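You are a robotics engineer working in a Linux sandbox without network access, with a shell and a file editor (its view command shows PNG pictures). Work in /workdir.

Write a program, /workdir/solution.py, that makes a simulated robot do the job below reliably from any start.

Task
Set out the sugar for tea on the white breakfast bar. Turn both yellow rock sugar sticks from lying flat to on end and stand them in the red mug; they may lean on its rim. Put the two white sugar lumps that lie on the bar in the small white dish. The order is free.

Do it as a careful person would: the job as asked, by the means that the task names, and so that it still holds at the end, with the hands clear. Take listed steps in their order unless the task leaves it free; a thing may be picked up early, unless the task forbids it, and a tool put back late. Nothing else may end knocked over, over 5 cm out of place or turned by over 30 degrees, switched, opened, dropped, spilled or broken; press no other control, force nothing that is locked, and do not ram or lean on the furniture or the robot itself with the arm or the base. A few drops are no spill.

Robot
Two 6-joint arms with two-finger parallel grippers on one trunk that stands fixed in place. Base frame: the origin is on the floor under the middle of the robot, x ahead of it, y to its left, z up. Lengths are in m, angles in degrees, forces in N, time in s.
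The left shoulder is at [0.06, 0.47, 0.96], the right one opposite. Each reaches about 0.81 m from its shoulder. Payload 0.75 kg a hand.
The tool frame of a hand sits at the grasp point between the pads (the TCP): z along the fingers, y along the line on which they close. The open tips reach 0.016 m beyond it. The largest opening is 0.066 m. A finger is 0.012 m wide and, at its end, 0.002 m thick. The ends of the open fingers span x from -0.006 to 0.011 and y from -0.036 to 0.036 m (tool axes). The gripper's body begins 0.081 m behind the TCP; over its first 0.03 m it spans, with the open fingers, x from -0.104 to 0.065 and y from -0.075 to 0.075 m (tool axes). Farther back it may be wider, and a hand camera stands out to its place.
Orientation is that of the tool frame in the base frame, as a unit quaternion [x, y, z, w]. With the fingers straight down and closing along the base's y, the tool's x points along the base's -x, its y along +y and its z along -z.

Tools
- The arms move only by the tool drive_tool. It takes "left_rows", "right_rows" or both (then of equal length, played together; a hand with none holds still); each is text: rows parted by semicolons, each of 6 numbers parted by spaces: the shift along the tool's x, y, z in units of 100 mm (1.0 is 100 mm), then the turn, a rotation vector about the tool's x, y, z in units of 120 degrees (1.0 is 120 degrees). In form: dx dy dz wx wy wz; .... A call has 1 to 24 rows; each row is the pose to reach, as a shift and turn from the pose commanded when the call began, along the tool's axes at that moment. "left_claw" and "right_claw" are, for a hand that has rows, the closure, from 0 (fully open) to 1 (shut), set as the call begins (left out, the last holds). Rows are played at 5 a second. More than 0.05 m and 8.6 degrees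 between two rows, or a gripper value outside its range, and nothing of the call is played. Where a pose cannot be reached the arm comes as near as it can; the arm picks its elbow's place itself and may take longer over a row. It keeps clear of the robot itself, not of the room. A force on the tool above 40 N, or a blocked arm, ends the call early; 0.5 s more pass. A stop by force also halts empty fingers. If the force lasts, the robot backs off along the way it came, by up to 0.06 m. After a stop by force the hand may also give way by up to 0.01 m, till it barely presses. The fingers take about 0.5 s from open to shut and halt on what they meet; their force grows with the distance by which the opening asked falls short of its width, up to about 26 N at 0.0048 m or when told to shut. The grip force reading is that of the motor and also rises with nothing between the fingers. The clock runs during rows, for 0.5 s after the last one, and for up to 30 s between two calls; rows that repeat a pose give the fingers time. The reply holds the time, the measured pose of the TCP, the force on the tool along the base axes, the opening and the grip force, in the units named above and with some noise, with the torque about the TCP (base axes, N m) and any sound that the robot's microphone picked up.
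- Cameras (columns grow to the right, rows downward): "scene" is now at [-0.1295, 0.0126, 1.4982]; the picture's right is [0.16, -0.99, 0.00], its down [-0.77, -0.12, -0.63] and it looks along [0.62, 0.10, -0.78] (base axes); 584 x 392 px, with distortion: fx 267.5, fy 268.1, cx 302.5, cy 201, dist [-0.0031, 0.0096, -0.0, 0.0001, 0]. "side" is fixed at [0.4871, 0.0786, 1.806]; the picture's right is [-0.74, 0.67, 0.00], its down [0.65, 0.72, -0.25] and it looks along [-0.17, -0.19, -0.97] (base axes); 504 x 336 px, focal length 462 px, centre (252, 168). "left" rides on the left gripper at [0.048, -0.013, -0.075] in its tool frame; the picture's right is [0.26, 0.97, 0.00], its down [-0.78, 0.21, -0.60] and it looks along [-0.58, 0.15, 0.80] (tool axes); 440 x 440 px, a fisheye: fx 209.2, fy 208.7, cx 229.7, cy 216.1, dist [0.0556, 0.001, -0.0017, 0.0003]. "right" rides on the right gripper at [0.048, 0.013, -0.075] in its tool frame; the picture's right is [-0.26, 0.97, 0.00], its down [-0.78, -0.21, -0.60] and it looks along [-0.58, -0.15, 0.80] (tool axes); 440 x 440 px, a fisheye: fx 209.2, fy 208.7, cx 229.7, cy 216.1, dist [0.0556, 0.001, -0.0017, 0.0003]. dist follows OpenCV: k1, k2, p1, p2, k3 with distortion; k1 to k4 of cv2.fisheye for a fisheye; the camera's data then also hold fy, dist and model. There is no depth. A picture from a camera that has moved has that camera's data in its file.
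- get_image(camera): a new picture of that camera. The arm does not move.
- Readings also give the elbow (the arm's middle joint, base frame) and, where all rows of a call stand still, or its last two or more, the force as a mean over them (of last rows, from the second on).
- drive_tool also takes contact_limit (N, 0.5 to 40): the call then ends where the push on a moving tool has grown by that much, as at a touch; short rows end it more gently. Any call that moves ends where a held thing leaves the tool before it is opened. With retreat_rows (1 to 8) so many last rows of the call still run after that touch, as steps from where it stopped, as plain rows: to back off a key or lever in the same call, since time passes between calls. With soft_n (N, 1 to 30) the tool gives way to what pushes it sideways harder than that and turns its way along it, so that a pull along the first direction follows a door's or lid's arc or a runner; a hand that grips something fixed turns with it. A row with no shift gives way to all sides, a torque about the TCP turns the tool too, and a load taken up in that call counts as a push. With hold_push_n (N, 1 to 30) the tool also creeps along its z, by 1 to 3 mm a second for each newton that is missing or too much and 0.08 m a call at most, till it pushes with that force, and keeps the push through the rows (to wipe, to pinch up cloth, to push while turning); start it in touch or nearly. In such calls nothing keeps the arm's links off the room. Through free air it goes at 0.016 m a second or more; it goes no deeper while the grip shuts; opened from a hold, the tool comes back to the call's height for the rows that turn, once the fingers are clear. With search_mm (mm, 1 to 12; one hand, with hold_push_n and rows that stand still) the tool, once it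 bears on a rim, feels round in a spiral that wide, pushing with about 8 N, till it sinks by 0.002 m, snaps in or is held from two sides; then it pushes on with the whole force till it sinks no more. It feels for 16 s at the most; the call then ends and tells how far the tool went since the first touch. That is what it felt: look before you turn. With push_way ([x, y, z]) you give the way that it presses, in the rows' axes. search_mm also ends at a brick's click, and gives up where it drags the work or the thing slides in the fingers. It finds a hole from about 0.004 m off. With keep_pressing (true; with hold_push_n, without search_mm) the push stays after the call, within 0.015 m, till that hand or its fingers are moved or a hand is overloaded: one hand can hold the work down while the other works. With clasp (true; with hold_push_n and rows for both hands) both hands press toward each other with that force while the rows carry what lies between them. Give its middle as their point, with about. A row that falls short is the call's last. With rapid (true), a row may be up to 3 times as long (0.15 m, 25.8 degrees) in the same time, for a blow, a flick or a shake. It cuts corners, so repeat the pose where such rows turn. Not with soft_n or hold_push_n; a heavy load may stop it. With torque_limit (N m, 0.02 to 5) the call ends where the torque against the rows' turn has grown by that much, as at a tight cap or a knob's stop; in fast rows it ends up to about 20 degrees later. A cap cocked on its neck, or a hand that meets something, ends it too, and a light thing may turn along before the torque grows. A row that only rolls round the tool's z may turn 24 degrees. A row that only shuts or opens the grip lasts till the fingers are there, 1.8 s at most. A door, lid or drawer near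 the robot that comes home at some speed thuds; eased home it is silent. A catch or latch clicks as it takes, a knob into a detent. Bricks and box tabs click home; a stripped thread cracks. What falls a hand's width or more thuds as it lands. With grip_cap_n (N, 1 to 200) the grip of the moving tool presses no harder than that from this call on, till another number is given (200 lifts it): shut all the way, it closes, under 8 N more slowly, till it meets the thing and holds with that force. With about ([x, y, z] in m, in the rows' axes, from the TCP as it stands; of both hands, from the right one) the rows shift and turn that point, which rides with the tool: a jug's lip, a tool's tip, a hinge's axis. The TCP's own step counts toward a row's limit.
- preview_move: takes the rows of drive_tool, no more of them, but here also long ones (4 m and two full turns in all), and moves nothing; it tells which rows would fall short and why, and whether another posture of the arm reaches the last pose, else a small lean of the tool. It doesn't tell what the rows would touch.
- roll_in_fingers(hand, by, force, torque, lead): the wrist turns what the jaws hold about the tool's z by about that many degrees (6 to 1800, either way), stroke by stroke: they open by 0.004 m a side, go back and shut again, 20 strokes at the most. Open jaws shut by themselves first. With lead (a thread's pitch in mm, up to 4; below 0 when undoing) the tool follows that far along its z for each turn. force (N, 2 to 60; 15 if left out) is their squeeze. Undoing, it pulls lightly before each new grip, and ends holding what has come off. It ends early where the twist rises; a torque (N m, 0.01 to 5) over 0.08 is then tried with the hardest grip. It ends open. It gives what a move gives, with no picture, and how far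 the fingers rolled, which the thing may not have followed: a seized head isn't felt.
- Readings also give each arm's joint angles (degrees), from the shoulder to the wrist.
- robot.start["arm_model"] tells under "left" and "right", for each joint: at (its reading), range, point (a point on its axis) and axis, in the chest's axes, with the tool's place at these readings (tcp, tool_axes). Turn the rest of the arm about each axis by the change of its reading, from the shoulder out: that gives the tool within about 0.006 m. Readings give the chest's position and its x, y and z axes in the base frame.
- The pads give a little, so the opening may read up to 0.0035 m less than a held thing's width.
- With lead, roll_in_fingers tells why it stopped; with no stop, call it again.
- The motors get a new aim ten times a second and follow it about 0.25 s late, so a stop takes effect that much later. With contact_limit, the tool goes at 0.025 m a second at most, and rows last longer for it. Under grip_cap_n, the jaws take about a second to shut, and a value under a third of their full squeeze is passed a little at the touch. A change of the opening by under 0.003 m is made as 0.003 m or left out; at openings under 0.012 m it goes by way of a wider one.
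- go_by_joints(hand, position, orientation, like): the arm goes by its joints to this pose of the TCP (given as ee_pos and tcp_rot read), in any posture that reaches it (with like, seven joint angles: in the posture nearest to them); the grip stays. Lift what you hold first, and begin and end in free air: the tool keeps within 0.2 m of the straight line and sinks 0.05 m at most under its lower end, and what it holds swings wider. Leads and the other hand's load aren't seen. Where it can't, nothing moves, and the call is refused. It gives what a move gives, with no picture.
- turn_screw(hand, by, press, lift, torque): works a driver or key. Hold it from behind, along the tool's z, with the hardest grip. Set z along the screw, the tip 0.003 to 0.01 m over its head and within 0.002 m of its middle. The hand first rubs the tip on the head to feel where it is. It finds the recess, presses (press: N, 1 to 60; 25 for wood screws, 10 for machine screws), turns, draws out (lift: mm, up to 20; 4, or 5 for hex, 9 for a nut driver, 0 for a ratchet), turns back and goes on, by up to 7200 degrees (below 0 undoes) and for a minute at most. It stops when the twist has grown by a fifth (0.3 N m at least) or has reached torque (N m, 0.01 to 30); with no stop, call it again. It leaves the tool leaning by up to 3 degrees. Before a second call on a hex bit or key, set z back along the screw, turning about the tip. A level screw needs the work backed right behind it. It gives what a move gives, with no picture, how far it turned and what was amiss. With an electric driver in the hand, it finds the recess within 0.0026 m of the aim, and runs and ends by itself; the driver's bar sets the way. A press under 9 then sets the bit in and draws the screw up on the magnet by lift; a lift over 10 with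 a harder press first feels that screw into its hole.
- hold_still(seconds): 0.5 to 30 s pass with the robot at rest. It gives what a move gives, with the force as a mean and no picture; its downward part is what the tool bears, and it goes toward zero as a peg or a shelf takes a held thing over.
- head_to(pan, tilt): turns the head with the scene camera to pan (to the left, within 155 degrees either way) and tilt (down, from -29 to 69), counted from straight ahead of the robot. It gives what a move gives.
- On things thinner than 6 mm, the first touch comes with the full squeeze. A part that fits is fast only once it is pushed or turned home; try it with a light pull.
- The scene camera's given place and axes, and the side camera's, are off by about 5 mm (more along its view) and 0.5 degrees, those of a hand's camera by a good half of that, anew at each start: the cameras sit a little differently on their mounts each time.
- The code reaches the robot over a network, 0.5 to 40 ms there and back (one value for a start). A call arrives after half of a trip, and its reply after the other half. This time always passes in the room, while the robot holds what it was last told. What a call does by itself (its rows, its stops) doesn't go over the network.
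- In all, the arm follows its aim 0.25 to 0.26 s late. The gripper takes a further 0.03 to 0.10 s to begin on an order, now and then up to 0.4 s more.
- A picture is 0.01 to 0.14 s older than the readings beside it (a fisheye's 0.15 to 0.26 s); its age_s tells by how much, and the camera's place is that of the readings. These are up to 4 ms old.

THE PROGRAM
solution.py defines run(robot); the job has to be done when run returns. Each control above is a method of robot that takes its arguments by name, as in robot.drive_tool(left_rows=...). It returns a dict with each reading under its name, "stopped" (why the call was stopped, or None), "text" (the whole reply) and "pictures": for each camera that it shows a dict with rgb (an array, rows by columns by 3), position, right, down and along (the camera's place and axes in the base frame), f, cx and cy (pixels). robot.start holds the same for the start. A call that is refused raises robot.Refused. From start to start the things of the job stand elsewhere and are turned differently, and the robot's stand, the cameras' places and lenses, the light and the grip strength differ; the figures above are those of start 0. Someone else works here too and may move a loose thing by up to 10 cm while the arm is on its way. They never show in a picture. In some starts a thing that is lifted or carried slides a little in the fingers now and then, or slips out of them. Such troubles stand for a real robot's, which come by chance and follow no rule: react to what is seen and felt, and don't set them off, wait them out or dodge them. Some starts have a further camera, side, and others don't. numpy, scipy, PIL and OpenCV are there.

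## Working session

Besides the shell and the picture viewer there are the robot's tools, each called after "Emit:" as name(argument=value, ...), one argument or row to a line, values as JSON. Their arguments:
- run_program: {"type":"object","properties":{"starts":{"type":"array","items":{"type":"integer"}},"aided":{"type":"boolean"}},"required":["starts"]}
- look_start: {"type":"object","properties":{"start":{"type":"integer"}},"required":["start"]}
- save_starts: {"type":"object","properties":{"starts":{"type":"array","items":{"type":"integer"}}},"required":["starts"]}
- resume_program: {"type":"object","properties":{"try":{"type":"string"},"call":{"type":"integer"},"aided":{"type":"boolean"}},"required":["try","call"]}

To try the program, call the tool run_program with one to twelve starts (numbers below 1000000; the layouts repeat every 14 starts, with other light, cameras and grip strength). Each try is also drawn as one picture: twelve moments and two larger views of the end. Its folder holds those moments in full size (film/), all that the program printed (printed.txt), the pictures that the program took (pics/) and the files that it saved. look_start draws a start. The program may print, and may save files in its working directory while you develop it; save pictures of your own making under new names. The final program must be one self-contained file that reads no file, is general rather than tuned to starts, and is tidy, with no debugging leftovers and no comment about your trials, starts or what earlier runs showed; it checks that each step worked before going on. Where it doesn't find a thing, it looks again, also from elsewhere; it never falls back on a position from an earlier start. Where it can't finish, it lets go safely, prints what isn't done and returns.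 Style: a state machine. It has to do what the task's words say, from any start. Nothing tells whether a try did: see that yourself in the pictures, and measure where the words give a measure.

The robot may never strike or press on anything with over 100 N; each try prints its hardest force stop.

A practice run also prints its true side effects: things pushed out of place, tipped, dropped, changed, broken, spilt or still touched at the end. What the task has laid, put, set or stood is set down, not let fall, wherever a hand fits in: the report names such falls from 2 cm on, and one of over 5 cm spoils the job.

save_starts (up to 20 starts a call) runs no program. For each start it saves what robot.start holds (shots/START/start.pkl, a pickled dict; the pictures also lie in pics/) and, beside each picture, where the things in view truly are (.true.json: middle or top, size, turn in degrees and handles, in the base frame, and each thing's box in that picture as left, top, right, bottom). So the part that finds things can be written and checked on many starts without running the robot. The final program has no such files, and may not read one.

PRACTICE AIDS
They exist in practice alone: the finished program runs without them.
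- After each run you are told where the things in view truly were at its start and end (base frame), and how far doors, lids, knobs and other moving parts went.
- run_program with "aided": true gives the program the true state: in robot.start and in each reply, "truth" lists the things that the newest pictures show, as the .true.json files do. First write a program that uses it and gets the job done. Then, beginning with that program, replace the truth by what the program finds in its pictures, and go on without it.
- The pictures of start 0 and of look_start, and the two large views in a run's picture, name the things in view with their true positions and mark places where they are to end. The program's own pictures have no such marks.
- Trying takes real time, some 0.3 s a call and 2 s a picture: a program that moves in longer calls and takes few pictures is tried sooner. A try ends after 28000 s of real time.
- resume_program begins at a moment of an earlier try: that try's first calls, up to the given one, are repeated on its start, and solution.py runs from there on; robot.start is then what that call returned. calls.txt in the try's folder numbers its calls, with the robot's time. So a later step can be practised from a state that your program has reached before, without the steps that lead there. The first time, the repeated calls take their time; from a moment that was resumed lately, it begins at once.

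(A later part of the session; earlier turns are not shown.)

View /tmp/m.png

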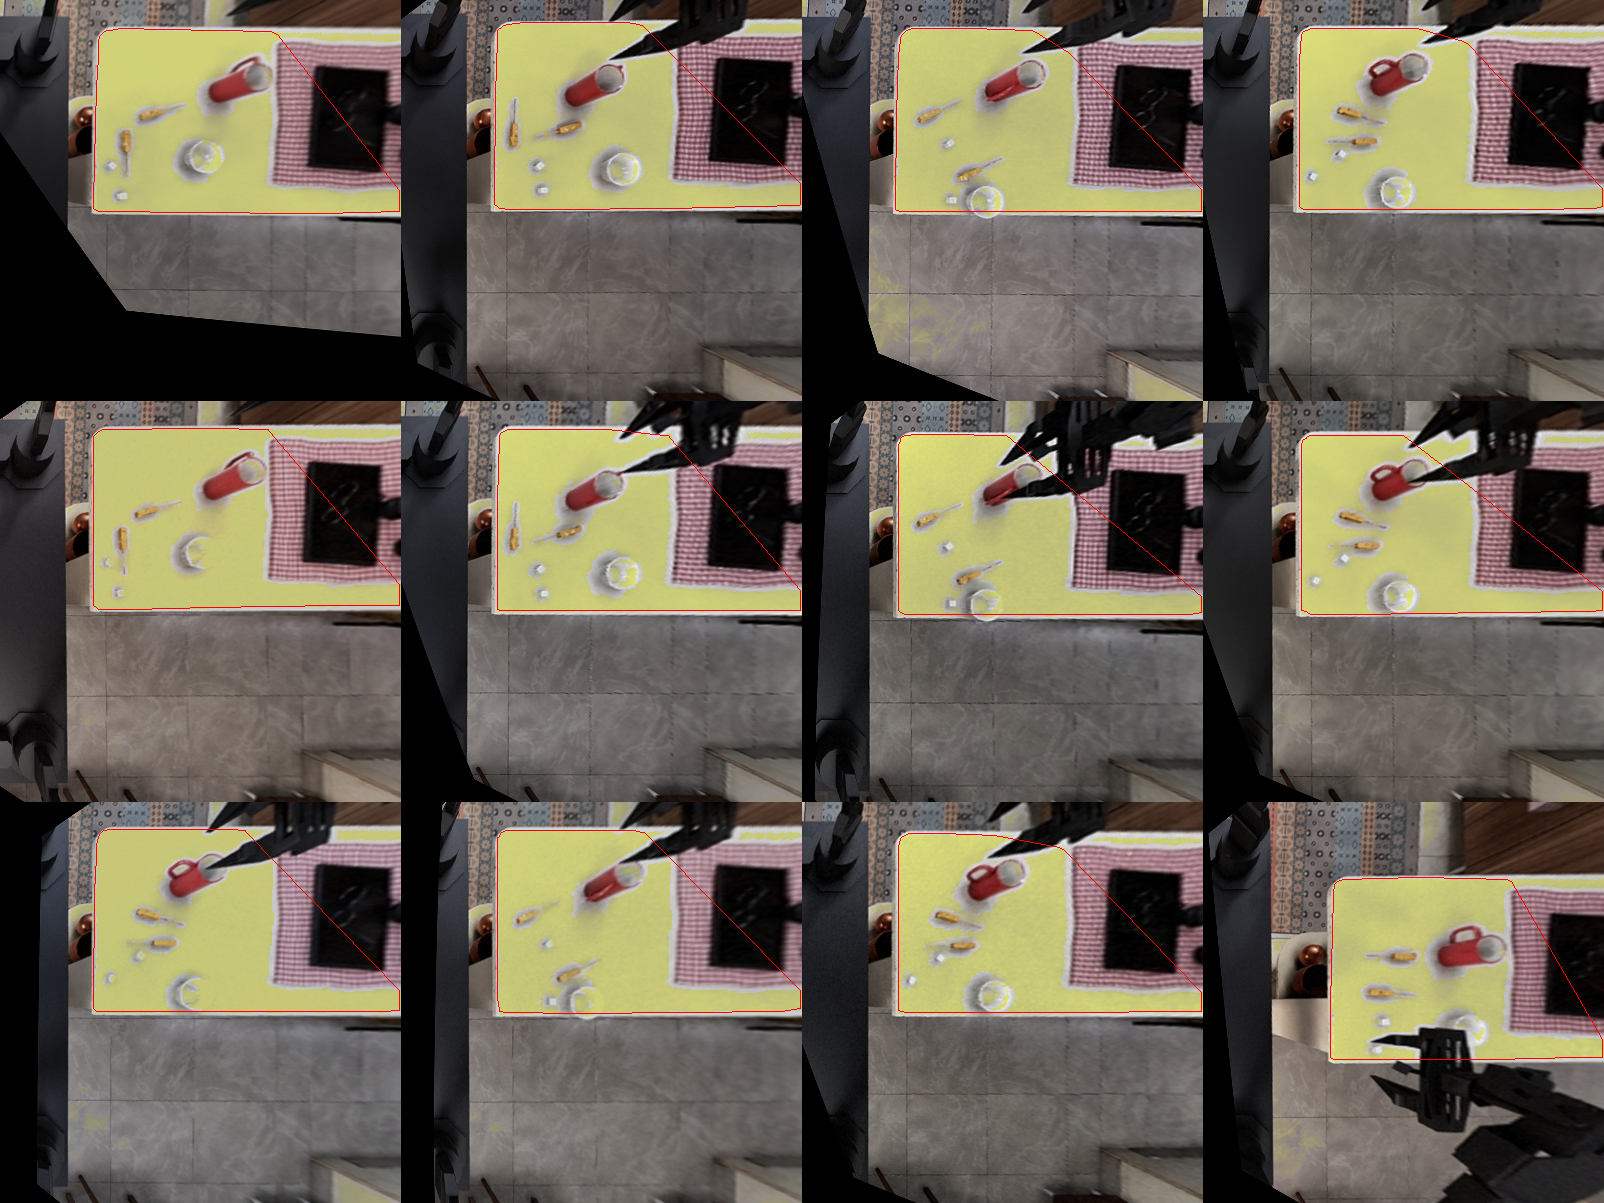

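```bash
cd /workdir; ls; ls src dev runs; cat src/a_geometry.py
```

```text
dev
pics
runs
shots
solution.py
src
start0
dev:
base.py
cam.py
exp1.py
exp2.py
exp3.py
load.py
mont.py
see.py
t_scene.py
truepose.py
view.py

runs:
003_start0
004_start0
004_start10
004_start13
007_start0
008_start10

src:
a_geometry.py
b_vision.py
"""Set out the sugar: two rock sugar sticks on end in the mug, two lumps in the dish.

The head camera maps the bar. Every hand-camera picture refines that map together with the
arm's own joint errors, so grasps and set-downs are planned in true, not read, coordinates.
A state machine (class Job) moves one piece at a time and checks each step.
"""
import itertools
from dataclasses import dataclass, field

import cv2
import numpy as np
from scipy.optimize import least_squares
from scipy.spatial.transform import Rotation

DEG = np.pi / 180
UP = np.array([0.0, 0.0, 1.0])

# Sizes of the things (m); heights count from the bar's top.
MUG_INNER, MUG_OUTER, MUG_HEIGHT, MUG_FLOOR = 0.0325, 0.036, 0.085, 0.006
MUG_HANDLE = np.array([[0.050, 0.072], [0.062, 0.067], [0.068, 0.055], [0.068, 0.040],
                       [0.063, 0.027], [0.050, 0.020]])
DISH_RIM, DISH_FLAT, DISH_HEIGHT, DISH_FLOOR = 0.046, 0.026, 0.031, 0.007
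LUMP_SIDE, LUMP_HEIGHT = 0.018, 0.015
STICK_LENGTH, SUGAR_LENGTH, SUGAR_SIDE, WOOD_RADIUS = 0.138, 0.061, 0.016, 0.002
HANDLE_END = STICK_LENGTH - SUGAR_LENGTH / 2

# The gripper, in tool axes.
MAX_OPENING = 0.066
TIP_X, TIP_Z = (-0.002, 0.009), 0.016
PAD_X = 0.0035


# ---------------------------------------------------------------- geometry

def norm(v):
    return np.linalg.norm(v, axis=-1)


def unit(angle):
    return np.stack([np.cos(angle), np.sin(angle)], -1)


def bearing(v):
    return np.arctan2(v[..., 1], v[..., 0])


def wrap(angle, period=2 * np.pi):
    return (angle + period / 2) % period - period / 2


def at_height(xy, z):
    xy = np.asarray(xy, float)[..., :2]
    return np.concatenate([xy, np.zeros_like(xy[..., :1]) + np.asarray(z)[..., None]], -1)


def grid(*axes):
    """All combinations of the given values, one flat array for each axis."""
    return [a.ravel() for a in np.meshgrid(*axes, indexing="ij")]


def rot(axis, angle):
    angle = np.asarray(angle, float)
    m = np.zeros(angle.shape + (3, 3))
    i, j = (axis + 1) % 3, (axis + 2) % 3
    m[..., axis, axis] = 1
    m[..., i, i] = m[..., j, j] = np.cos(angle)
    m[..., j, i] = np.sin(angle)
    m[..., i, j] = -m[..., j, i]
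    return m


def apply(axes, v):
    return (axes @ np.asarray(v, float)[..., None])[..., 0]


def carried(pos, axes, points):
    """Points given in a frame's own axes, for one pose of that frame or for many."""
    return pos[..., None, :] + points @ np.swapaxes(axes, -1, -2)


def tool_axes(heading, tilt, side=0.0):
    """Fingers down, camera facing `heading`; then tipped forward by `tilt` and aside by `side`."""
    return rot(2, heading) @ rot(0, side) @ rot(1, np.pi - np.asarray(tilt))


def segment_distance(points, a, b):
    along = b - a
    t = np.clip((points - a) @ along / max(along @ along, 1e-12), 0, 1)
    return norm(points - a - t[..., None] * along)


def box_corners(x, y, z):
    return np.stack(grid(x, y, z), -1)


class Chain:
    """Kinematics of one arm; all methods take one posture or an array of them."""

    def __init__(self, model, chest):
        keep = [0, 1, 3, 4, 5, 6]
        point, axis = np.array(model["point"]), np.array(model["axis"])
        self.limits = np.array(model["range"])[keep] * DEG
        self.sign = np.sign(axis[0, 2])
        self.shoulder = point[1] + np.array(chest)
        upper = point[3] - point[1]
        self.upper, self.fore = norm(upper), norm(point[5] - point[3])
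        self.hand = norm(np.array(model["tcp"]) - point[5])
        outward = np.cross(axis[1], UP)
        self.crook = np.arctan2(upper @ outward, upper[2]) - model["at"][1] * DEG

    def frames(self, q):
        """Elbow, wrist, TCP and tool axes."""
        q = np.moveaxis(np.asarray(q), -1, 0)
        base = rot(2, self.sign * q[0])
        elbow = self.shoulder + (base @ rot(1, q[1] + self.crook))[..., 2] * self.upper
        fore = base @ rot(1, q[1] + q[2])
        wrist = elbow + fore[..., 2] * self.fore
        axes = fore @ rot(2, self.sign * q[3]) @ rot(1, q[4]) @ rot(2, self.sign * q[5])
        return elbow, wrist, wrist + axes[..., 2] * self.hand, axes

    def pose(self, q):
        return self.frames(q)[2:]

    def joints(self, pos, axes, near=None):
        """The elbow-up posture for a pose (NaN beyond reach); `near` picks the wrist's branch."""
        wrist = pos - axes[..., 2] * self.hand - self.shoulder
        cosine = (norm(wrist) ** 2 - self.upper ** 2 - self.fore ** 2) / (2 * self.upper * self.fore)
        bend = np.where(np.abs(cosine) <= 1, np.arccos(np.clip(cosine, -1, 1)), np.nan)
        lean = (np.arctan2(norm(wrist[..., :2]), wrist[..., 2])
                - np.arctan2(self.fore * np.sin(bend), self.upper + self.fore * np.cos(bend)))
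        m = np.swapaxes(rot(2, bearing(wrist)) @ rot(1, lean + bend), -1, -2) @ axes
        q = np.stack([self.sign * bearing(wrist), lean - self.crook, bend + self.crook,
                      self.sign * np.arctan2(m[..., 1, 2], m[..., 0, 2]),
                      np.arccos(np.clip(m[..., 2, 2], -1, 1)),
                      self.sign * np.arctan2(m[..., 2, 1], -m[..., 2, 0])], -1)
        if near is None:
            return q
        twin = q * [1, 1, 1, 1, -1, 1] + [0, 0, 0, np.pi, 0, np.pi]
        q, twin = near + wrap(q - near), near + wrap(twin - near)
        return np.where((norm(twin - near) < norm(q - near))[..., None], twin, q)

    def load(self, q):
        """Level lever arm of the weight that each joint bears (m), the measure of its flex."""
        elbow, wrist, _, axes = self.frames(q)
        hand = wrist + axes[..., 2] * self.hand / 2
        swing = rot(2, self.sign * q[..., 0])
        fore = swing @ rot(1, q[..., 1] + q[..., 2])
        pitch = (fore @ rot(2, self.sign * q[..., 3]))[..., 1]
        pivots = [(self.shoulder, swing[..., 1]), (elbow, swing[..., 1]),
                  (wrist, self.sign * fore[..., 2]), (wrist, pitch)]
        return np.stack([(np.cross(UP, hand - at) * axis).sum(-1) for at, axis in pivots], -1)
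```

```bash
cd /workdir; cat src/b_vision.py
```

```text
# ---------------------------------------------------------------- pictures

def sample(image, uv, how=cv2.INTER_LINEAR):
    """Values of an image at pixel positions of any shape; zero outside."""
    uv = np.asarray(uv, np.float32)
    flat = uv.reshape(-1, uv.shape[-2] if uv.ndim > 2 else 1, 2)
    values = cv2.remap(image, flat[..., 0], flat[..., 1], how)
    return values.reshape(uv.shape[:-1] + image.shape[2:])


def disc(size):
    return cv2.getStructuringElement(cv2.MORPH_ELLIPSE, (size, size))


def redness(rgb):
    return (rgb[..., 0] - rgb[..., 1:].max(-1)) / (rgb[..., 0] + 0.1)


def yellowness(rgb):
    return (rgb[..., :2].min(-1) - rgb[..., 2]) / (rgb[..., 0] + 0.1)


def woodiness(rgb):
    return (rgb[..., 0] - rgb[..., 2]) / (rgb[..., 0] + 0.1) - 0.5 * np.log(rgb.mean(-1))


class View:
    """A picture, with colours relative to the white of the bar, and its camera."""

    def __init__(self, picture):
        self.raw = picture["rgb"]
        self.pos = np.array(picture["position"], float)
        u, _, vt = np.linalg.svd(np.array([picture[k] for k in ("right", "down", "along")], float).T)
        self.axes = u @ vt
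        self.read_pose = self.pos, self.axes
        self.focal = np.array([picture["f"], picture.get("fy", picture["f"])])
        self.centre = np.array([picture["cx"], picture["cy"]])
        self.fisheye = picture.get("model") == "fisheye"
        self.dist = np.array(picture.get("dist", np.zeros(5)), float)
        pixels = self.raw.reshape(-1, 3)
        paleness = pixels.min(1)
        white = np.median(pixels[paleness >= np.percentile(paleness, 92)], 0)
        self.rgb = (np.maximum(self.raw, 1) / white).astype(np.float32)
        robot = (cv2.blur(self.rgb, (3, 3)).max(2) < 0.27).astype(np.uint8)
        self.clear = 1 - cv2.dilate(robot, disc(5)).astype(np.float32)
        soft = cv2.GaussianBlur(self.rgb, (0, 0), 1.0)
        rough = cv2.morphologyEx(soft.mean(2), cv2.MORPH_GRADIENT, disc(3))
        self.plain = ((np.ptp(soft, axis=2) < 0.11) & (soft.mean(2) > 0.7) & (rough < 0.05)).astype(np.float32)

    def pixels(self, local):
        x, y, z = np.moveaxis(local, -1, 0)
        k = self.dist
        if self.fisheye:
            r = np.maximum(np.hypot(x, y), 1e-9)
            angle = np.arctan2(r, z)
            gain = angle * np.polyval(np.r_[k[3::-1], 1], angle * angle) / r
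            x, y = x * gain, y * gain
        else:
            x, y = x / np.maximum(z, 1e-3), y / np.maximum(z, 1e-3)
            rr = np.minimum(x * x + y * y, 4)
            gain = np.polyval([k[4], k[1], k[0], 1], rr)
            x, y = (x * gain + 2 * k[2] * x * y + k[3] * (rr + 2 * x * x),
                    y * gain + 2 * k[3] * x * y + k[2] * (rr + 2 * y * y))
        return np.stack([x, y], -1) * self.focal + self.centre

    def project(self, points):
        return self.pixels((np.asarray(points) - self.pos) @ self.axes)

    def local_rays(self, uv):
        guess = wanted = (uv - self.centre) / self.focal
        for _ in range(7):
            r = np.maximum(norm(guess), 1e-9)[..., None]
            if self.fisheye:
                ray = np.concatenate([guess / r * np.sin(r), np.cos(r)], -1)
            else:
                ray = at_height(guess, 1.0)
            guess = guess + wanted - (self.pixels(ray) - self.centre) / self.focal
        return ray

    def on_plane(self, local_rays, z):
        rays = local_rays @ self.axes.T
        return self.pos + rays * (z - self.pos[2]) / rays[..., 2:]

    def grain(self, point):
        """Size of a pixel on a level plane at this point (m)."""
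        uv = self.project(point + 0.001 * np.array([[0, 0, 0], [1, 0, 0], [0, 1, 0]]))
        return 0.001 / np.sqrt(abs(np.linalg.det(uv[1:] - uv[0])) + 1e-9)

    def silhouette(self, points, grow=0):
        """Mask of the convex body with these corners, grown by some pixels."""
        mask = np.zeros(self.clear.shape, np.uint8)
        uv = np.clip(self.project(points), -4000, 4000)
        cv2.fillConvexPoly(mask, cv2.convexHull(np.round(uv * 8).astype(np.int32)), 1, shift=3)
        return (cv2.dilate(mask, disc(2 * grow + 1)) if grow else mask) > 0


class Top:
    """A square of a level plane, redrawn from a picture as if seen from straight above."""

    def __init__(self, view, centre, half, step, z, hidden=None):
        self.view, self.step, self.z = view, step, z
        count = int(round(half / step))
        self.origin = np.array(centre[:2], float) - count * step
        ticks = np.arange(2 * count + 1) * step
        self.xy = self.origin + np.stack(np.meshgrid(ticks, ticks), -1)
        self.uv = view.project(at_height(self.xy, z))
        self.ok = sample(view.clear if hidden is None else view.clear * ~hidden, self.uv) > 0.99
        self.rgb = np.maximum(sample(view.rgb, self.uv, cv2.INTER_CUBIC), 0.004)
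        self.grey = np.log(self.rgb.mean(2))
        self.grain = view.grain(at_height(centre, z))

    def at(self, image, xy):
        return sample(image.astype(np.float32), (xy - self.origin) / self.step)

    def rays(self, xy):
        return (at_height(xy, self.z) - self.view.pos) @ self.view.axes

    def bare_around(self, inner, outer):
        """For each place, the share of plain white bar in a ring about it."""
        ticks = np.arange(-round(outer / self.step), round(outer / self.step) + 1) * self.step
        radius = np.hypot(*np.meshgrid(ticks, ticks))
        ring = ((radius > inner) & (radius < outer)).astype(np.float32)
        return cv2.filter2D(sample(self.view.plain, self.uv), -1, ring / ring.sum())

    def smooth(self, image, sigma):
        return cv2.GaussianBlur(image.astype(np.float32), (0, 0), sigma / self.step)

    def contrast(self, image, inner, outer, soft):
        """For each place, how much brighter its inner offsets are than its outer ones (-1 to 1)."""
        pad, size = int(np.abs([inner, outer]).max() / self.step) + 2, len(image)
        padded = np.pad(np.where(self.ok, image / soft, np.nan), pad, constant_values=np.nan)

        def shifted(offset):
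            i, j = np.round(offset / self.step).astype(int) + pad
            return padded[j:j + size, i:i + size]

        total, seen = np.zeros(image.shape, np.float32), np.zeros(image.shape, np.float32)
        for a, b in zip(inner, outer):
            step = np.tanh(shifted(a) - shifted(b))
            valid = step == step
            total += np.where(valid, step, 0)
            seen += valid
        return total / np.maximum(seen, 0.6 * len(inner))

    def peaks(self, score, floor, gap, most):
        """The best places of a score map, at least `gap` apart, as (score, row, column)."""
        score, found = score.astype(np.float32), []
        while len(found) < most and score.max() > floor:
            j, i = np.unravel_index(score.argmax(), score.shape)
            found.append((float(score[j, i]), j, i))
            cv2.circle(score, (int(i), int(j)), int(gap / self.step), -9, -1)
        return found

    def edges(self, image, points, normals, reach, floor):
        """Where the image falls most steeply along each normal, and whether that edge is real."""
        pitch = self.step / 2
        ticks = np.arange(-reach, reach + 1e-9, pitch)
        xy = points[:, None] + normals[:, None] * ticks[:, None]
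        values, ok = self.at(image, xy), self.at(self.ok, xy) > 0.99
        w = int(np.clip(round(0.7 * self.grain / pitch), 1, len(ticks) // 4))
        fall = np.where(ok[:, :-2 * w] & ok[:, 2 * w:], values[:, :-2 * w] - values[:, 2 * w:], 0)
        k = np.clip(fall.argmax(1), 1, fall.shape[1] - 2)
        a, b, c = (fall[np.arange(len(k)), k + d] for d in (-1, 0, 1))
        offset = ticks[k + w] + pitch * np.clip((a - c) / np.minimum(2 * (a - 2 * b + c), -1e-9), -1, 1)
        return points + normals * offset[:, None], (b > floor) & (b >= a) & (b >= c) & (a > 0) & (c > 0)


@dataclass
class Sighting:
    """One thing found in one picture. Rays are in the camera's own axes."""
    kind: str
    score: float
    xy: np.ndarray
    grain: float
    centre: np.ndarray
    outline: np.ndarray
    yaw: float = 0.0
    end: np.ndarray = None
    sure: bool = True


def fit_ring(top, image, centre, radius, floor):
    """Middle, radius and edge points of a nearly round outline."""
    angles = np.arange(48) * np.pi / 24
    x = np.r_[centre, radius, 0, 0]

    def radii(x, angle):
        return x[2] + x[3] * np.cos(2 * angle) + x[4] * np.sin(2 * angle)

    def misfit(x, points):
        off = points - x[:2]
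        return np.r_[(norm(off) - radii(x, bearing(off))) / (0.6 * top.grain),
                     x[3:] / 0.001, (x[2] - radius) / 0.003]

    for reach in (0.005, 0.003):
        guess = x[:2] + unit(angles) * radii(x, angles)[:, None]
        points, real = top.edges(image, guess, unit(angles), reach + top.grain, floor)
        points = points[real]
        if len(points) < 12:
            return None
        x = least_squares(misfit, x, loss="cauchy", x_scale=0.001, args=(points,)).x
    return x[:2], x[2], points[np.abs(misfit(x, points)[:-3]) < 2]


RINGS = {  # height, radius, radii compared in the search, contrast scale, least edge
    "mug": (MUG_HEIGHT, MUG_INNER, (0.027, 0.034), 0.2, 0.08),
    "dish": (DISH_HEIGHT, DISH_RIM, (0.0435, 0.0495), 0.03, 0.008),
}


def find_ring(kind, view, centre, half, bar_z, hidden=None, scales=(1.0,)):
    """The mug's or the dish's rim: a pale disc in a red ring, or one brighter than its surround."""
    height, radius, (inner, outer), soft, floor = RINGS[kind]

    def paleness(top):
        return -redness(top.rgb) if kind == "mug" else top.grey

    top = Top(view, centre, half + 0.055, 0.0015, bar_z + height, hidden)
    image, ways = top.smooth(paleness(top), 0.001), unit(np.arange(36) * np.pi / 18)
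    scores = np.array([top.contrast(image, ways * inner * s, ways * outer * s, soft) for s in scales])
    fitting = top.smooth(np.ptp(top.rgb, axis=2), 0.008) < 0.15
    if kind == "dish":
        fitting &= (top.bare_around(0.055, 0.075) > 0.15) & (top.bare_around(0, 0.04) > 0.15)
    for score, j, i in top.peaks(scores.max(0) * fitting, 0.3 if kind == "mug" else 0.5, 0.03, 2):
        near = Top(view, top.xy[j, i], 0.07, 0.0007, top.z, hidden)
        fit = fit_ring(near, near.smooth(paleness(near), 0.4 * near.grain), top.xy[j, i],
                       radius * scales[scores[:, j, i].argmax()], floor)
        if fit and len(fit[2]) >= 14:
            sure = score > (0.36 if kind == "mug" else 0.62) and len(fit[2]) >= 20
            return [Sighting(kind, score, fit[0], near.grain, near.rays(fit[0]), near.rays(fit[2]), sure=sure)]
    return []


def rectangle(yaw, half_x, half_y, along):
    """Points on the four sides of a rectangle and their outward normals."""
    normals = np.repeat(np.array([[1.0, 0], [0, 1], [-1, 0], [0, -1]]), len(along), 0)
    points = (normals + np.tile(along, 4)[:, None] * normals[:, ::-1] * [-1, 1]) * [half_x, half_y]
    turn = rot(2, yaw)[:2, :2].T
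    return points @ turn, normals @ turn


def fit_lump(view, centre, yaw, z, score, hidden):
    top = Top(view, centre, 0.025, 0.0004, z, hidden)
    image, along = top.smooth(top.grey, 0.5 * top.grain), np.linspace(-0.7, 0.7, 7)
    x = np.r_[centre, yaw, LUMP_SIDE / 2, LUMP_SIDE / 2]

    def misfit(x, found, real):
        points, normals = rectangle(*x[2:], along)
        off = ((found - points - x[:2]) * normals).sum(1)[real]
        return np.r_[off / (0.5 * top.grain), (x[3:] - LUMP_SIDE / 2) / 0.001]

    for reach in (0.003, 0.002):
        points, normals = rectangle(*x[2:], along)
        edge = top.edges(image, points + x[:2], normals, reach + top.grain, 0.008)
        x = least_squares(misfit, x, loss="cauchy", x_scale=[0.001, 0.001, 0.1, 0.001, 0.001], args=edge).x
    corners = x[:2] + rectangle(*x[2:], np.ones(1))[0]
    whole = (np.abs(misfit(x, *edge)[:-2]) < 2).sum() >= 20
    return Sighting("lump", score, x[:2], top.grain, top.rays(x[:2]), top.rays(corners), x[2],
                    sure=whole and score > 0.6)


def find_lumps(view, centre, half, floor_z, hidden=None):
    """Top faces of lumps: white squares, brighter than their sides and their shadow."""
    top = Top(view, centre, half + 0.015, 0.00125, floor_z + LUMP_HEIGHT, hidden)
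    image, gap = top.smooth(top.grey, 0.0008), np.clip(0.9 * top.grain, 0.0025, 0.0035)
    yaws, scores = np.arange(6) * np.pi / 12, []
    for yaw in yaws:
        points, normals = rectangle(yaw, LUMP_SIDE / 2, LUMP_SIDE / 2, np.array([-0.55, 0, 0.55]))
        sides = np.array([top.contrast(image, p - n * gap, p + n * gap, 0.05)
                          for p, n in zip(points.reshape(4, 3, 2), normals.reshape(4, 3, 2))])
        scores.append((sides.mean(0) + sides.min(0)) / 2)
    scores = np.array(scores)
    white = (top.smooth(np.ptp(top.rgb, axis=2), 0.003) < 0.12) & (top.smooth(top.grey, 0.003) > -0.22)
    white &= (cv2.erode(top.ok.astype(np.uint8), disc(17)) > 0) & (top.bare_around(0.017, 0.036) > 0.25)
    return [fit_lump(view, top.xy[j, i], yaws[scores[:, j, i].argmax()], top.z, score, hidden)
            for score, j, i in top.peaks(scores.max(0) * white, 0.35, 0.014, 4)]


def ridge(top, wood, points, across):
    """How much more like wood the points are than what lies to either side (-1 to 1)."""
    gap = across * max(0.004, 1.5 * top.grain)
    sides = np.maximum(top.at(wood, points + gap), top.at(wood, points - gap))
    return np.tanh((top.at(wood, points) - sides) / 0.07) * (top.at(top.ok, points) > 0.99)


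def fit_stick(view, centre, axis, z, whole, hidden):
    """Find the handle of the sugar at `centre`; yaw points from the sugar to the handle."""
    top = Top(view, centre, HANDLE_END + 0.02, 0.0006, z, hidden)
    wood = top.smooth(woodiness(top.rgb), 0.0007)
    stations = np.arange(0.042, HANDLE_END - 0.004, 0.003)
    yaw, shift = grid(axis + np.r_[-10:10.1:0.7, 170:190.1:0.7] * DEG, np.arange(-3, 3.1) * 0.001)
    across = unit(yaw + np.pi / 2)[:, None]
    lines = centre + unit(yaw)[:, None] * stations[:, None] + across * shift[:, None, None]
    marks = ridge(top, wood, lines, across)
    scores = marks.mean(1) - 20 * np.abs(shift)
    best = scores.argmax()
    rival = scores[np.cos(yaw - yaw[best]) < 0].max()
    points, sideways = lines[best][marks[best] > 0.3], across[best, 0]
    ticks = np.linspace(-1, 1, 17) * max(0.004, 1.5 * top.grain)
    if len(points):
        weight = top.at(wood, points[:, None] + sideways * ticks[:, None])
        weight = np.maximum(weight - weight[:, [0, -1]].max(1, keepdims=True), 1e-6)
        points = points + sideways * (weight @ ticks / weight.sum(1))[:, None]
    beyond = lines[best][-1] + unit(yaw[best]) * np.arange(-0.012, 0.02, 0.0005)[:, None]
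    profile = ridge(top, wood, beyond, sideways)
    half_level = np.median(profile[:12]) / 2
    cut = np.cumsum(profile - half_level).argmax()
    crisp = (half_level > 0.25 and 8 < cut < len(profile) - 10 and profile[cut + 6:].max() < half_level
             and top.at(top.ok, beyond).min() > 0.99)
    return Sighting("stick", scores[best], centre, top.grain, top.rays(centre),
                    top.rays(points), yaw[best], top.rays(beyond[cut]) if crisp else None,
                    sure=whole and scores[best] - max(rival, 0) > 0.12)


def sugar_mask(rgb):
    return (yellowness(rgb) > 0.23) & (rgb[..., 0] > 0.35) & (rgb[..., 0] > rgb[..., 1])


def split_sugar(points):
    """The points of one yellow patch, parted in two where it holds two sticks."""
    def bar_of(points):
        angle = np.arange(36) * 5 * DEG
        along, across = points @ unit(angle).T, points @ unit(angle + np.pi / 2).T
        options = []
        for k, side, end in itertools.product(range(36), (1, -1), (1, -1)):
            strip = side * across[:, k] > (side * across[:, k]).max() - SUGAR_SIDE - 0.002
            options.append(strip & (end * along[:, k] > (end * along[strip, k]).max() - SUGAR_LENGTH - 0.004))
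        return max(options, key=np.sum)

    first = bar_of(points)
    rest = points[~first]
    return [points[first], rest[bar_of(rest)]] if len(rest) > 0.55 * first.sum() else [points]


def find_sticks(view, centre, half, bar_z, hidden=None):
    """Sticks that lie flat: a yellow bar with a thin handle in line with it."""
    top = Top(view, centre, half + 0.04, 0.001, bar_z + SUGAR_SIDE / 2, hidden)
    mask = (sugar_mask(top.smooth(top.rgb, 0.001)) & top.ok).astype(np.uint8)
    mask = cv2.morphologyEx(cv2.morphologyEx(mask, cv2.MORPH_CLOSE, disc(5)), cv2.MORPH_OPEN, disc(9))
    count, labels, stats, _ = cv2.connectedComponentsWithStats(mask)
    found = []
    for label in 1 + np.flatnonzero((stats[1:, 4] > 500) & (stats[1:, 4] < 4500)):
        patch = labels == label
        rim, around = (cv2.dilate(patch.astype(np.uint8), disc(d)).astype(bool) & ~patch for d in (5, 25))
        pale = (np.ptp(top.rgb[around], axis=1) < 0.2) & (top.grey[around] > -0.55)
        if pale.mean() < 0.35:
            continue
        for points in split_sugar(top.xy[patch]) if stats[label, 4] > 1700 else [top.xy[patch]]:
            spread, ways = np.linalg.eigh(np.cov(points.T))
            width, length = np.sqrt(12 * spread)
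            if 0.05 < length < 0.085 and width < 0.034:
                whole = top.ok[rim].mean() > 0.9
                found.append(fit_stick(view, points.mean(0), bearing(ways[:, 1]), top.z, whole, hidden))
    return found


def find_bar(view, centre, half, bar_z):
    """Outline of the largest plain white stretch, or None."""
    top = Top(view, centre, half, 0.003, bar_z)
    mask = cv2.morphologyEx((sample(view.plain, top.uv) > 0.9).astype(np.uint8), cv2.MORPH_OPEN, disc(11))
    count, labels, stats, _ = cv2.connectedComponentsWithStats(mask)
    if count < 2:
        return None
    return cv2.convexHull(top.xy[labels == 1 + stats[1:, 4].argmax()].astype(np.float32))[:, 0]


def fingertip_edges(opening):
    """Points along the three edges that outline each fingertip for the hand's own camera."""
    y = opening / 2 + 0.0006
    corners = np.array([[0.0124, y + 0.0112, -0.004], [TIP_X[1], y - 0.0003, TIP_Z],
                        [-0.0017, y, TIP_Z], [-0.0052, y, -0.004]])
    t = np.linspace(0.15, 0.85, 7)[:, None]
    edges = corners[:-1, None] * (1 - t) + corners[1:, None] * t
    return np.array([edges, edges * [1, -1, 1]])


def locate_camera(view, mount_pos, mount_axes, opening):
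    """The hand camera's true place on the gripper, from where the fingertips show; or None."""
    edges = fingertip_edges(opening)

    def seen_from(pos):
        return view.pixels((edges - pos[..., None, None, None, :]) @ mount_axes)

    uv = seen_from(mount_pos)
    normals = (uv[:, :, -1:] - uv[:, :, :1])[..., ::-1] * [1, -1]
    outward = np.sign((normals * (uv - uv.mean((1, 2), keepdims=True))).sum(-1))
    normals = normals * (outward / norm(normals))[..., None]
    grey = view.rgb.mean(2)
    options = mount_pos + box_corners(*[np.arange(-10, 10.1, 1.25) * 0.001] * 3)
    uv, light = seen_from(options).reshape(len(options), -1, 2), np.log(grey + 0.1)
    gap = 2.5 * normals.reshape(-1, 2)
    pos = options[np.tanh(sample(light, uv + gap) - sample(light, uv - gap)).sum(1).argmax()]
    ticks = np.arange(-4, 4.01, 0.25)

    def misfit(pos, found, real):
        return np.r_[((found - seen_from(pos)) * normals).sum(-1)[real] / 0.35, (pos - mount_pos) / 0.005]

    for _ in range(2):
        uv = seen_from(pos)
        profile = sample(grey, uv[..., None, :] + normals[..., None, :] * ticks[:, None])
        rise = profile[..., 6:] - profile[..., :-6]
        weight = np.maximum(rise - rise.max(-1, keepdims=True) / 2, 1e-9)
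        edge = uv + normals * (weight @ ticks[3:-3] / weight.sum(-1))[..., None], rise.max(-1) > 0.25
        pos = least_squares(misfit, pos, loss="cauchy", x_scale=0.001, args=edge).x
    return pos if (np.abs(misfit(pos, *edge)[:-3]) < 3).sum() >= 35 else None
```

```bash
cd /workdir; cat dev/load.py dev/t_scene.py dev/base.py dev/exp3.py; cat /tmp/tips.py
```

```text
import glob,sys,pickle,json,os,time
for f in sorted(glob.glob('/workdir/src/[a-y]_*.py')): exec(compile(open(f).read(),f,'exec'))
sys.path.insert(0,'/workdir/dev'); from mont import mont
np.set_printoptions(precision=1,suppress=True,linewidth=220)
exec(open('/workdir/dev/load.py').read())
rows={k:[] for k in('mug','dish','lump','stick')}; t0=time.time(); n=0
for d in sorted(os.listdir('shots'),key=int):
    s=pickle.load(open(f'shots/{d}/start.pkl','rb')); v=View(s['pictures']['scene']); n+=1
    T=[t for t in json.load(open(f'shots/{d}/pics/000_scene.true.json'))['things'] if 'centre' in t]
    c=np.array([0.52,-0.05]); h=0.36
    F=find_ring('mug',v,c,h,.895)+find_ring('dish',v,c,h,.895)+find_lumps(v,c,h,.895)+find_sticks(v,c,h,.895); used=set()
    for t in T:
        k=t['name'].split()[-1]; p=np.array(t['centre'][:2]); H={'mug':.085,'dish':.031,'lump':.015,'stick':.008}[k]
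        if k=='mug': p=p-unit(t['yaw']*DEG)*0.0195
        if k=='stick': p=p+unit((t['yaw']+90)*DEG)*0.0385
        r={'mug':.04,'dish':.05,'lump':.018,'stick':.035}[k]; vis=Top(v,p,r,0.002,.895+H).ok.mean()
        f=[f for f in F if f.kind==k and norm(f.xy-p)<0.025]
        if f:
            f=f[0]; used.add(id(f)); bad=k=='stick' and abs(wrap(f.yaw-(t['yaw']-90)*DEG))>0.15
            if vis>0.97: rows[k].append(f.score)
            if (vis>0.97 and not f.sure) or (bad and f.sure): print(d,k,'unsure' if not f.sure else 'WRONG YAW','%.2f'%f.score,len(f.outline))
        elif vis>0.9: print(d,k,'MISSED vis %.2f'%vis)
    for f in F:
        if id(f) not in used: print(d,'false',f.kind,'%.2f'%f.score,f.sure,f.xy.round(2).tolist())
for k,r in rows.items(): print(k,len(r),np.percentile(r,[0,5,50])*100)
print((time.time()-t0)/n)
import pickle, time
import numpy as np
from scipy.spatial.transform import Rotation as Rot
np.set_printoptions(precision=4,suppress=True,linewidth=200)
def rz(a):
    c,s=np.cos(a),np.sin(a); return np.array([[c,-s,0],[s,c,0],[0,0,1.]])
def ry(a):
    c,s=np.cos(a),np.sin(a); return np.array([[c,0,s],[0,1,0],[-s,0,c]])
def rx(a):
    c,s=np.cos(a),np.sin(a); return np.array([[1,0,0],[0,c,-s],[0,s,c]])
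D=np.pi/180
L1,L2,L3,OFF=0.3059,0.300,0.200,11.31*D
SG={'left':-1,'right':1}
def shoulder(h): return np.array([0.06,-0.47*SG[h],0.96])
def fk(h,q):
    s=SG[h]; B=rz(s*q[0])
    e=shoulder(h)+B@ry(q[1]+OFF)@[0,0,L1]; F=B@ry(q[1]+q[2]); w=e+F[:,2]*L2
    R=F@rz(s*q[3])@ry(q[4])@rz(s*q[5]); return w+R[:,2]*L3,R
def ik(h,p,R,flip=False):
    s=SG[h]; w=p-R[:,2]*L3-shoulder(h); az=np.arctan2(w[1],w[0]); r=np.hypot(w[0],w[1]); d=np.hypot(r,w[2])
    c=(d*d-L1*L1-L2*L2)/(2*L1*L2)
    if abs(c)>1: return None
    b=np.arccos(c); a=np.arctan2(r,w[2])-np.arctan2(L2*np.sin(b),L1+L2*np.cos(b))
    M=(rz(az)@ry(a+b)).T@R; k=-1 if flip else 1
    return np.array([s*az,a-OFF,b+OFF,s*np.arctan2(k*M[1,2],k*M[0,2]),k*np.arccos(np.clip(M[2,2],-1,1)),s*np.arctan2(k*M[2,1],-k*M[2,0])])
def qof(r,h): return np.delete(np.array(r[h+'_joint angles']),2)*D
def pose(r,h): return np.array(r[h+'_ee_pos']),Rot.from_quat(r[h+'_tcp_rot']).as_matrix()
def down(yaw,tilt=0,az=None):
    """yaw: heading of -x tool; tilt: fingers lean toward az"""
    az=yaw if az is None else az
    return rz(az*D)@ry(-tilt*D)@rz((yaw-az)*D)@ry(np.pi)
class Bot:
    def __init__(s,robot):
        s.r=robot; s.last=robot.start; s.cmd={h:pose(robot.start,h) for h in SG}; s.log=[('start',dict(robot.start),dict(s.cmd))]
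    def call(s,name,**k):
        r=getattr(s.r,name)(**k)
        if 'time' in r: s.last=r
        if r.get('stopped'): print('STOPPED',name,r['stopped'])
        return r
    def move(s,h,p,R,claw=None,step=0.04,ang=8,hold=1,**k):
        p=np.array(p,float)
        p0,R0=s.cmd[h]; rv=Rot.from_matrix(R0.T@R).as_rotvec()
        n=int(max(1,np.ceil(np.linalg.norm(p-p0)/step),np.ceil(np.linalg.norm(rv)/D/ang)))
        P=[(p0+(p-p0)*t,R0@Rot.from_rotvec(rv*t).as_matrix()) for t in np.arange(1,n+1)/n]+[(p,R)]*hold
        return s.path(h,P,claw,**k)
    def path(s,h,P,claw=None,**k):
        for i in range(0,len(P),24):
            p0,R0=s.cmd[h]
            rows=';'.join(' '.join('%.5f'%v for v in np.r_[R0.T@(p-p0)*10,Rot.from_matrix(R0.T@R).as_rotvec()/D/120]) for p,R in P[i:i+24])
            a={h+'_rows':rows,**k}
            if claw is not None: a[h+'_claw']=claw
            r=s.call('drive_tool',**a); old=s.cmd[h]; s.cmd[h]=P[i:i+24][-1]
            s.log.append(('move',r,h,old,P[i:i+24]))
            if 'short' in r['text']: print([l for l in r['text'].split('\n') if 'short' in l])
        return r
    def joints(s,h,q1,claw=None,hold=1):
        q0=ik(h,*s.cmd[h]); T=[fk(h,q0+(q1-q0)*t) for t in np.linspace(0,1,201)]
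        n=1
        while True:
            P=[fk(h,q0+(q1-q0)*t) for t in np.arange(0,n+1)/n]
            if all(np.linalg.norm(a[0]-b[0])<0.045 and Rot.from_matrix(a[1].T@b[1]).magnitude()<8.2*D for a,b in zip(P,P[1:])): break
            n+=1
        return s.path(h,P[1:]+P[-1:]*hold,claw)
    def go(s,h,p,R,**k):
        q=ik(h,np.array(p,float),R)
        if q is None or abs(q[5])>174*D or q[1]>69*D or q[4]>125*D: print('unreachable',p); return None
        return s.joints(h,q,**k)
    def pic(s,c):
        r=s.call('get_image',camera=c); s.log.append(('pic',c,r['pictures'][c],r.get('truth'),s.last)); return r
    def save(s): pickle.dump(s.log,open('log.pkl','wb'))
def run(robot):
    b=Bot(robot); h='right'
    try:
        b.go('left',[0.3,0.35,1.15],down(0))
        b.go('left',[0.40,0.17,1.1],down(-90,50),hold=2)
        b.call('head_to',pan=-15,tilt=40)
        for yaw,claw in ((0,0),(90,0),(-90,1),(0,1)):
            b.go(h,[0.4,-0.15,1.07],down(yaw),claw=claw,hold=4); b.pic('left'); b.pic('side'); b.pic('scene'); b.pic('right')
    finally: b.save()
import sys,pickle,os; sys.path.insert(0,'dev')
from see import *; from base import *
np.set_printoptions(precision=2,suppress=True,linewidth=200)
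# finger outline: top edge, tip edge, lower edge
def edges(g,sgn,w=0.033):
    A=np.array([g[0],sgn*(w+g[1]),g[2]]); B=np.array([g[3],sgn*w,g[2]])
    A2=A+np.array([g[4],sgn*g[5],-0.02]); B2=B+np.array([g[6],0,-0.02])
    return [(A2,A),(A,B),(B,B2)]
def samples(v,g,shift):
    P=[];N=[];I=[]
    for sgn in(-1,1):
        E=edges(g,sgn); mid=v.pixels((np.mean([e for ee in E for e in ee],0)-v.cp-shift)@v.cR)
        for a,b in E:
            t=np.linspace(0.15,0.85,7)[:,None]; X=a+(b-a)*t; uv=v.pixels((X-v.cp-shift)@v.cR); d=uv[-1]-uv[0]; n=np.array([d[1],-d[0]])/np.hypot(*d)
            if n@(uv[3]-mid)<0: n=-n
            P.append(uv); N.append(np.tile(n,(7,1)))
    return np.concatenate(P),np.concatenate(N)
def at(img,q):
    q=q.astype(np.float32); return cv2.remap(img,q[...,0].reshape(-1,q.shape[-2]),q[...,1].reshape(-1,q.shape[-2]),cv2.INTER_LINEAR).reshape(q.shape[:-1])
def measure(v,g,shift=None):
    img=v.rgb.astype(np.float32).mean(2)
    if shift is None:
        best=(-1,)
        G=np.stack(np.meshgrid(*[np.arange(-10,10.1,1.25)*1e-3]*3),-1).reshape(-1,3)
        P0,N=samples(v,g,np.zeros(3)); J=np.stack([(samples(v,g,e*0.004)[0]-samples(v,g,-e*0.004)[0])/0.008 for e in np.eye(3)],-1)
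        P=P0+np.einsum('ijk,gk->gij',J,G); L=np.log(img+20)
        S=np.tanh(at(L,P+2.5*N)-at(L,P-2.5*N)).mean(1); shift=G[S.argmax()]
    for it in range(2):
        P,N=samples(v,g,shift); t=np.arange(-4,4.01,0.25); pr=at(img,P[:,None]+N[:,None]*t[None,:,None]); d=pr[:,6:]-pr[:,:-6]; good=d.max(1)>50
        w=np.maximum(d-0.5*d.max(1,keepdims=True),0)+1e-9; Q=P+N*((w*t[3:-3]).sum(1)/w.sum(1))[:,None]
        f=lambda s:((Q-samples(v,g,s)[0])*N).sum(1)[good]
        r=least_squares(lambda s:np.r_[f(s)/0.3,s/0.005],shift,loss='cauchy',x_scale=0.001); shift=r.x
    return shift,Q,N,good,np.sqrt(np.mean(f(shift)**2)) if good.any() else 9
V=[]
for d in sorted(os.listdir('shots'),key=int):
    s=pickle.load(open(f'shots/{d}/start.pkl','rb'))
    for h in SG:
        v=View(s['pictures'][h]); p,R=pose(s,h); v.cp=R.T@(v.pos-p); v.cR=R.T@v.rot; v.h=h; v.d=d; V.append(v)
for h in SG:
    cp=np.mean([v.cp for v in V if v.h==h],0); cR=Rot.from_matrix([v.cR for v in V if v.h==h]).mean(); print(h,cp*1000,np.std([v.cp for v in V if v.h==h],0)*1000,cR.as_matrix().ravel().round(4).tolist(), np.std([(cR.inv()*Rot.from_matrix(v.cR)).as_rotvec()/D for v in V if v.h==h],0))
g=np.array([0.006,0.001,0.016,-0.005,0.004,0.009,-0.004])
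for it in range(3):
    M=[(v,)+measure(v,g) for v in V]; M=[m for m in M if m[4].sum()>=40]
    def f(x):
        g=x[:7]; o=[]
        for k,(v,s,Q,N,good,_) in enumerate(M): o+= [((Q-samples(v,g,x[7+3*k:10+3*k])[0])*N).sum(1)[good]/0.4,x[7+3*k:10+3*k]/0.003]
        return np.concatenate(o)
    sp=[]
    for k,m in enumerate(M):
        b=np.zeros((m[4].sum()+3,7+3*len(M))); b[:,:7]=1; b[:,7+3*k:10+3*k]=1; sp.append(b)
    r=least_squares(f,np.r_[g,np.concatenate([m[1] for m in M])],jac_sparsity=np.concatenate(sp),x_scale=0.001,max_nfev=12); g=r.x[:7]; S=r.x[7:].reshape(-1,3)
    print(len(M),g*1000,'rms',np.sqrt(np.mean(r.fun**2))*0.4,'shift',S.mean(0)*1000,S.std(0)*1000,np.abs(S).max(0)*1000)
for v in V:
    if v.h=='right' and v.d in('0','13','10'): m=measure(v,g); print(v.d,m[0]*1000,m[3].sum(),m[4])
```

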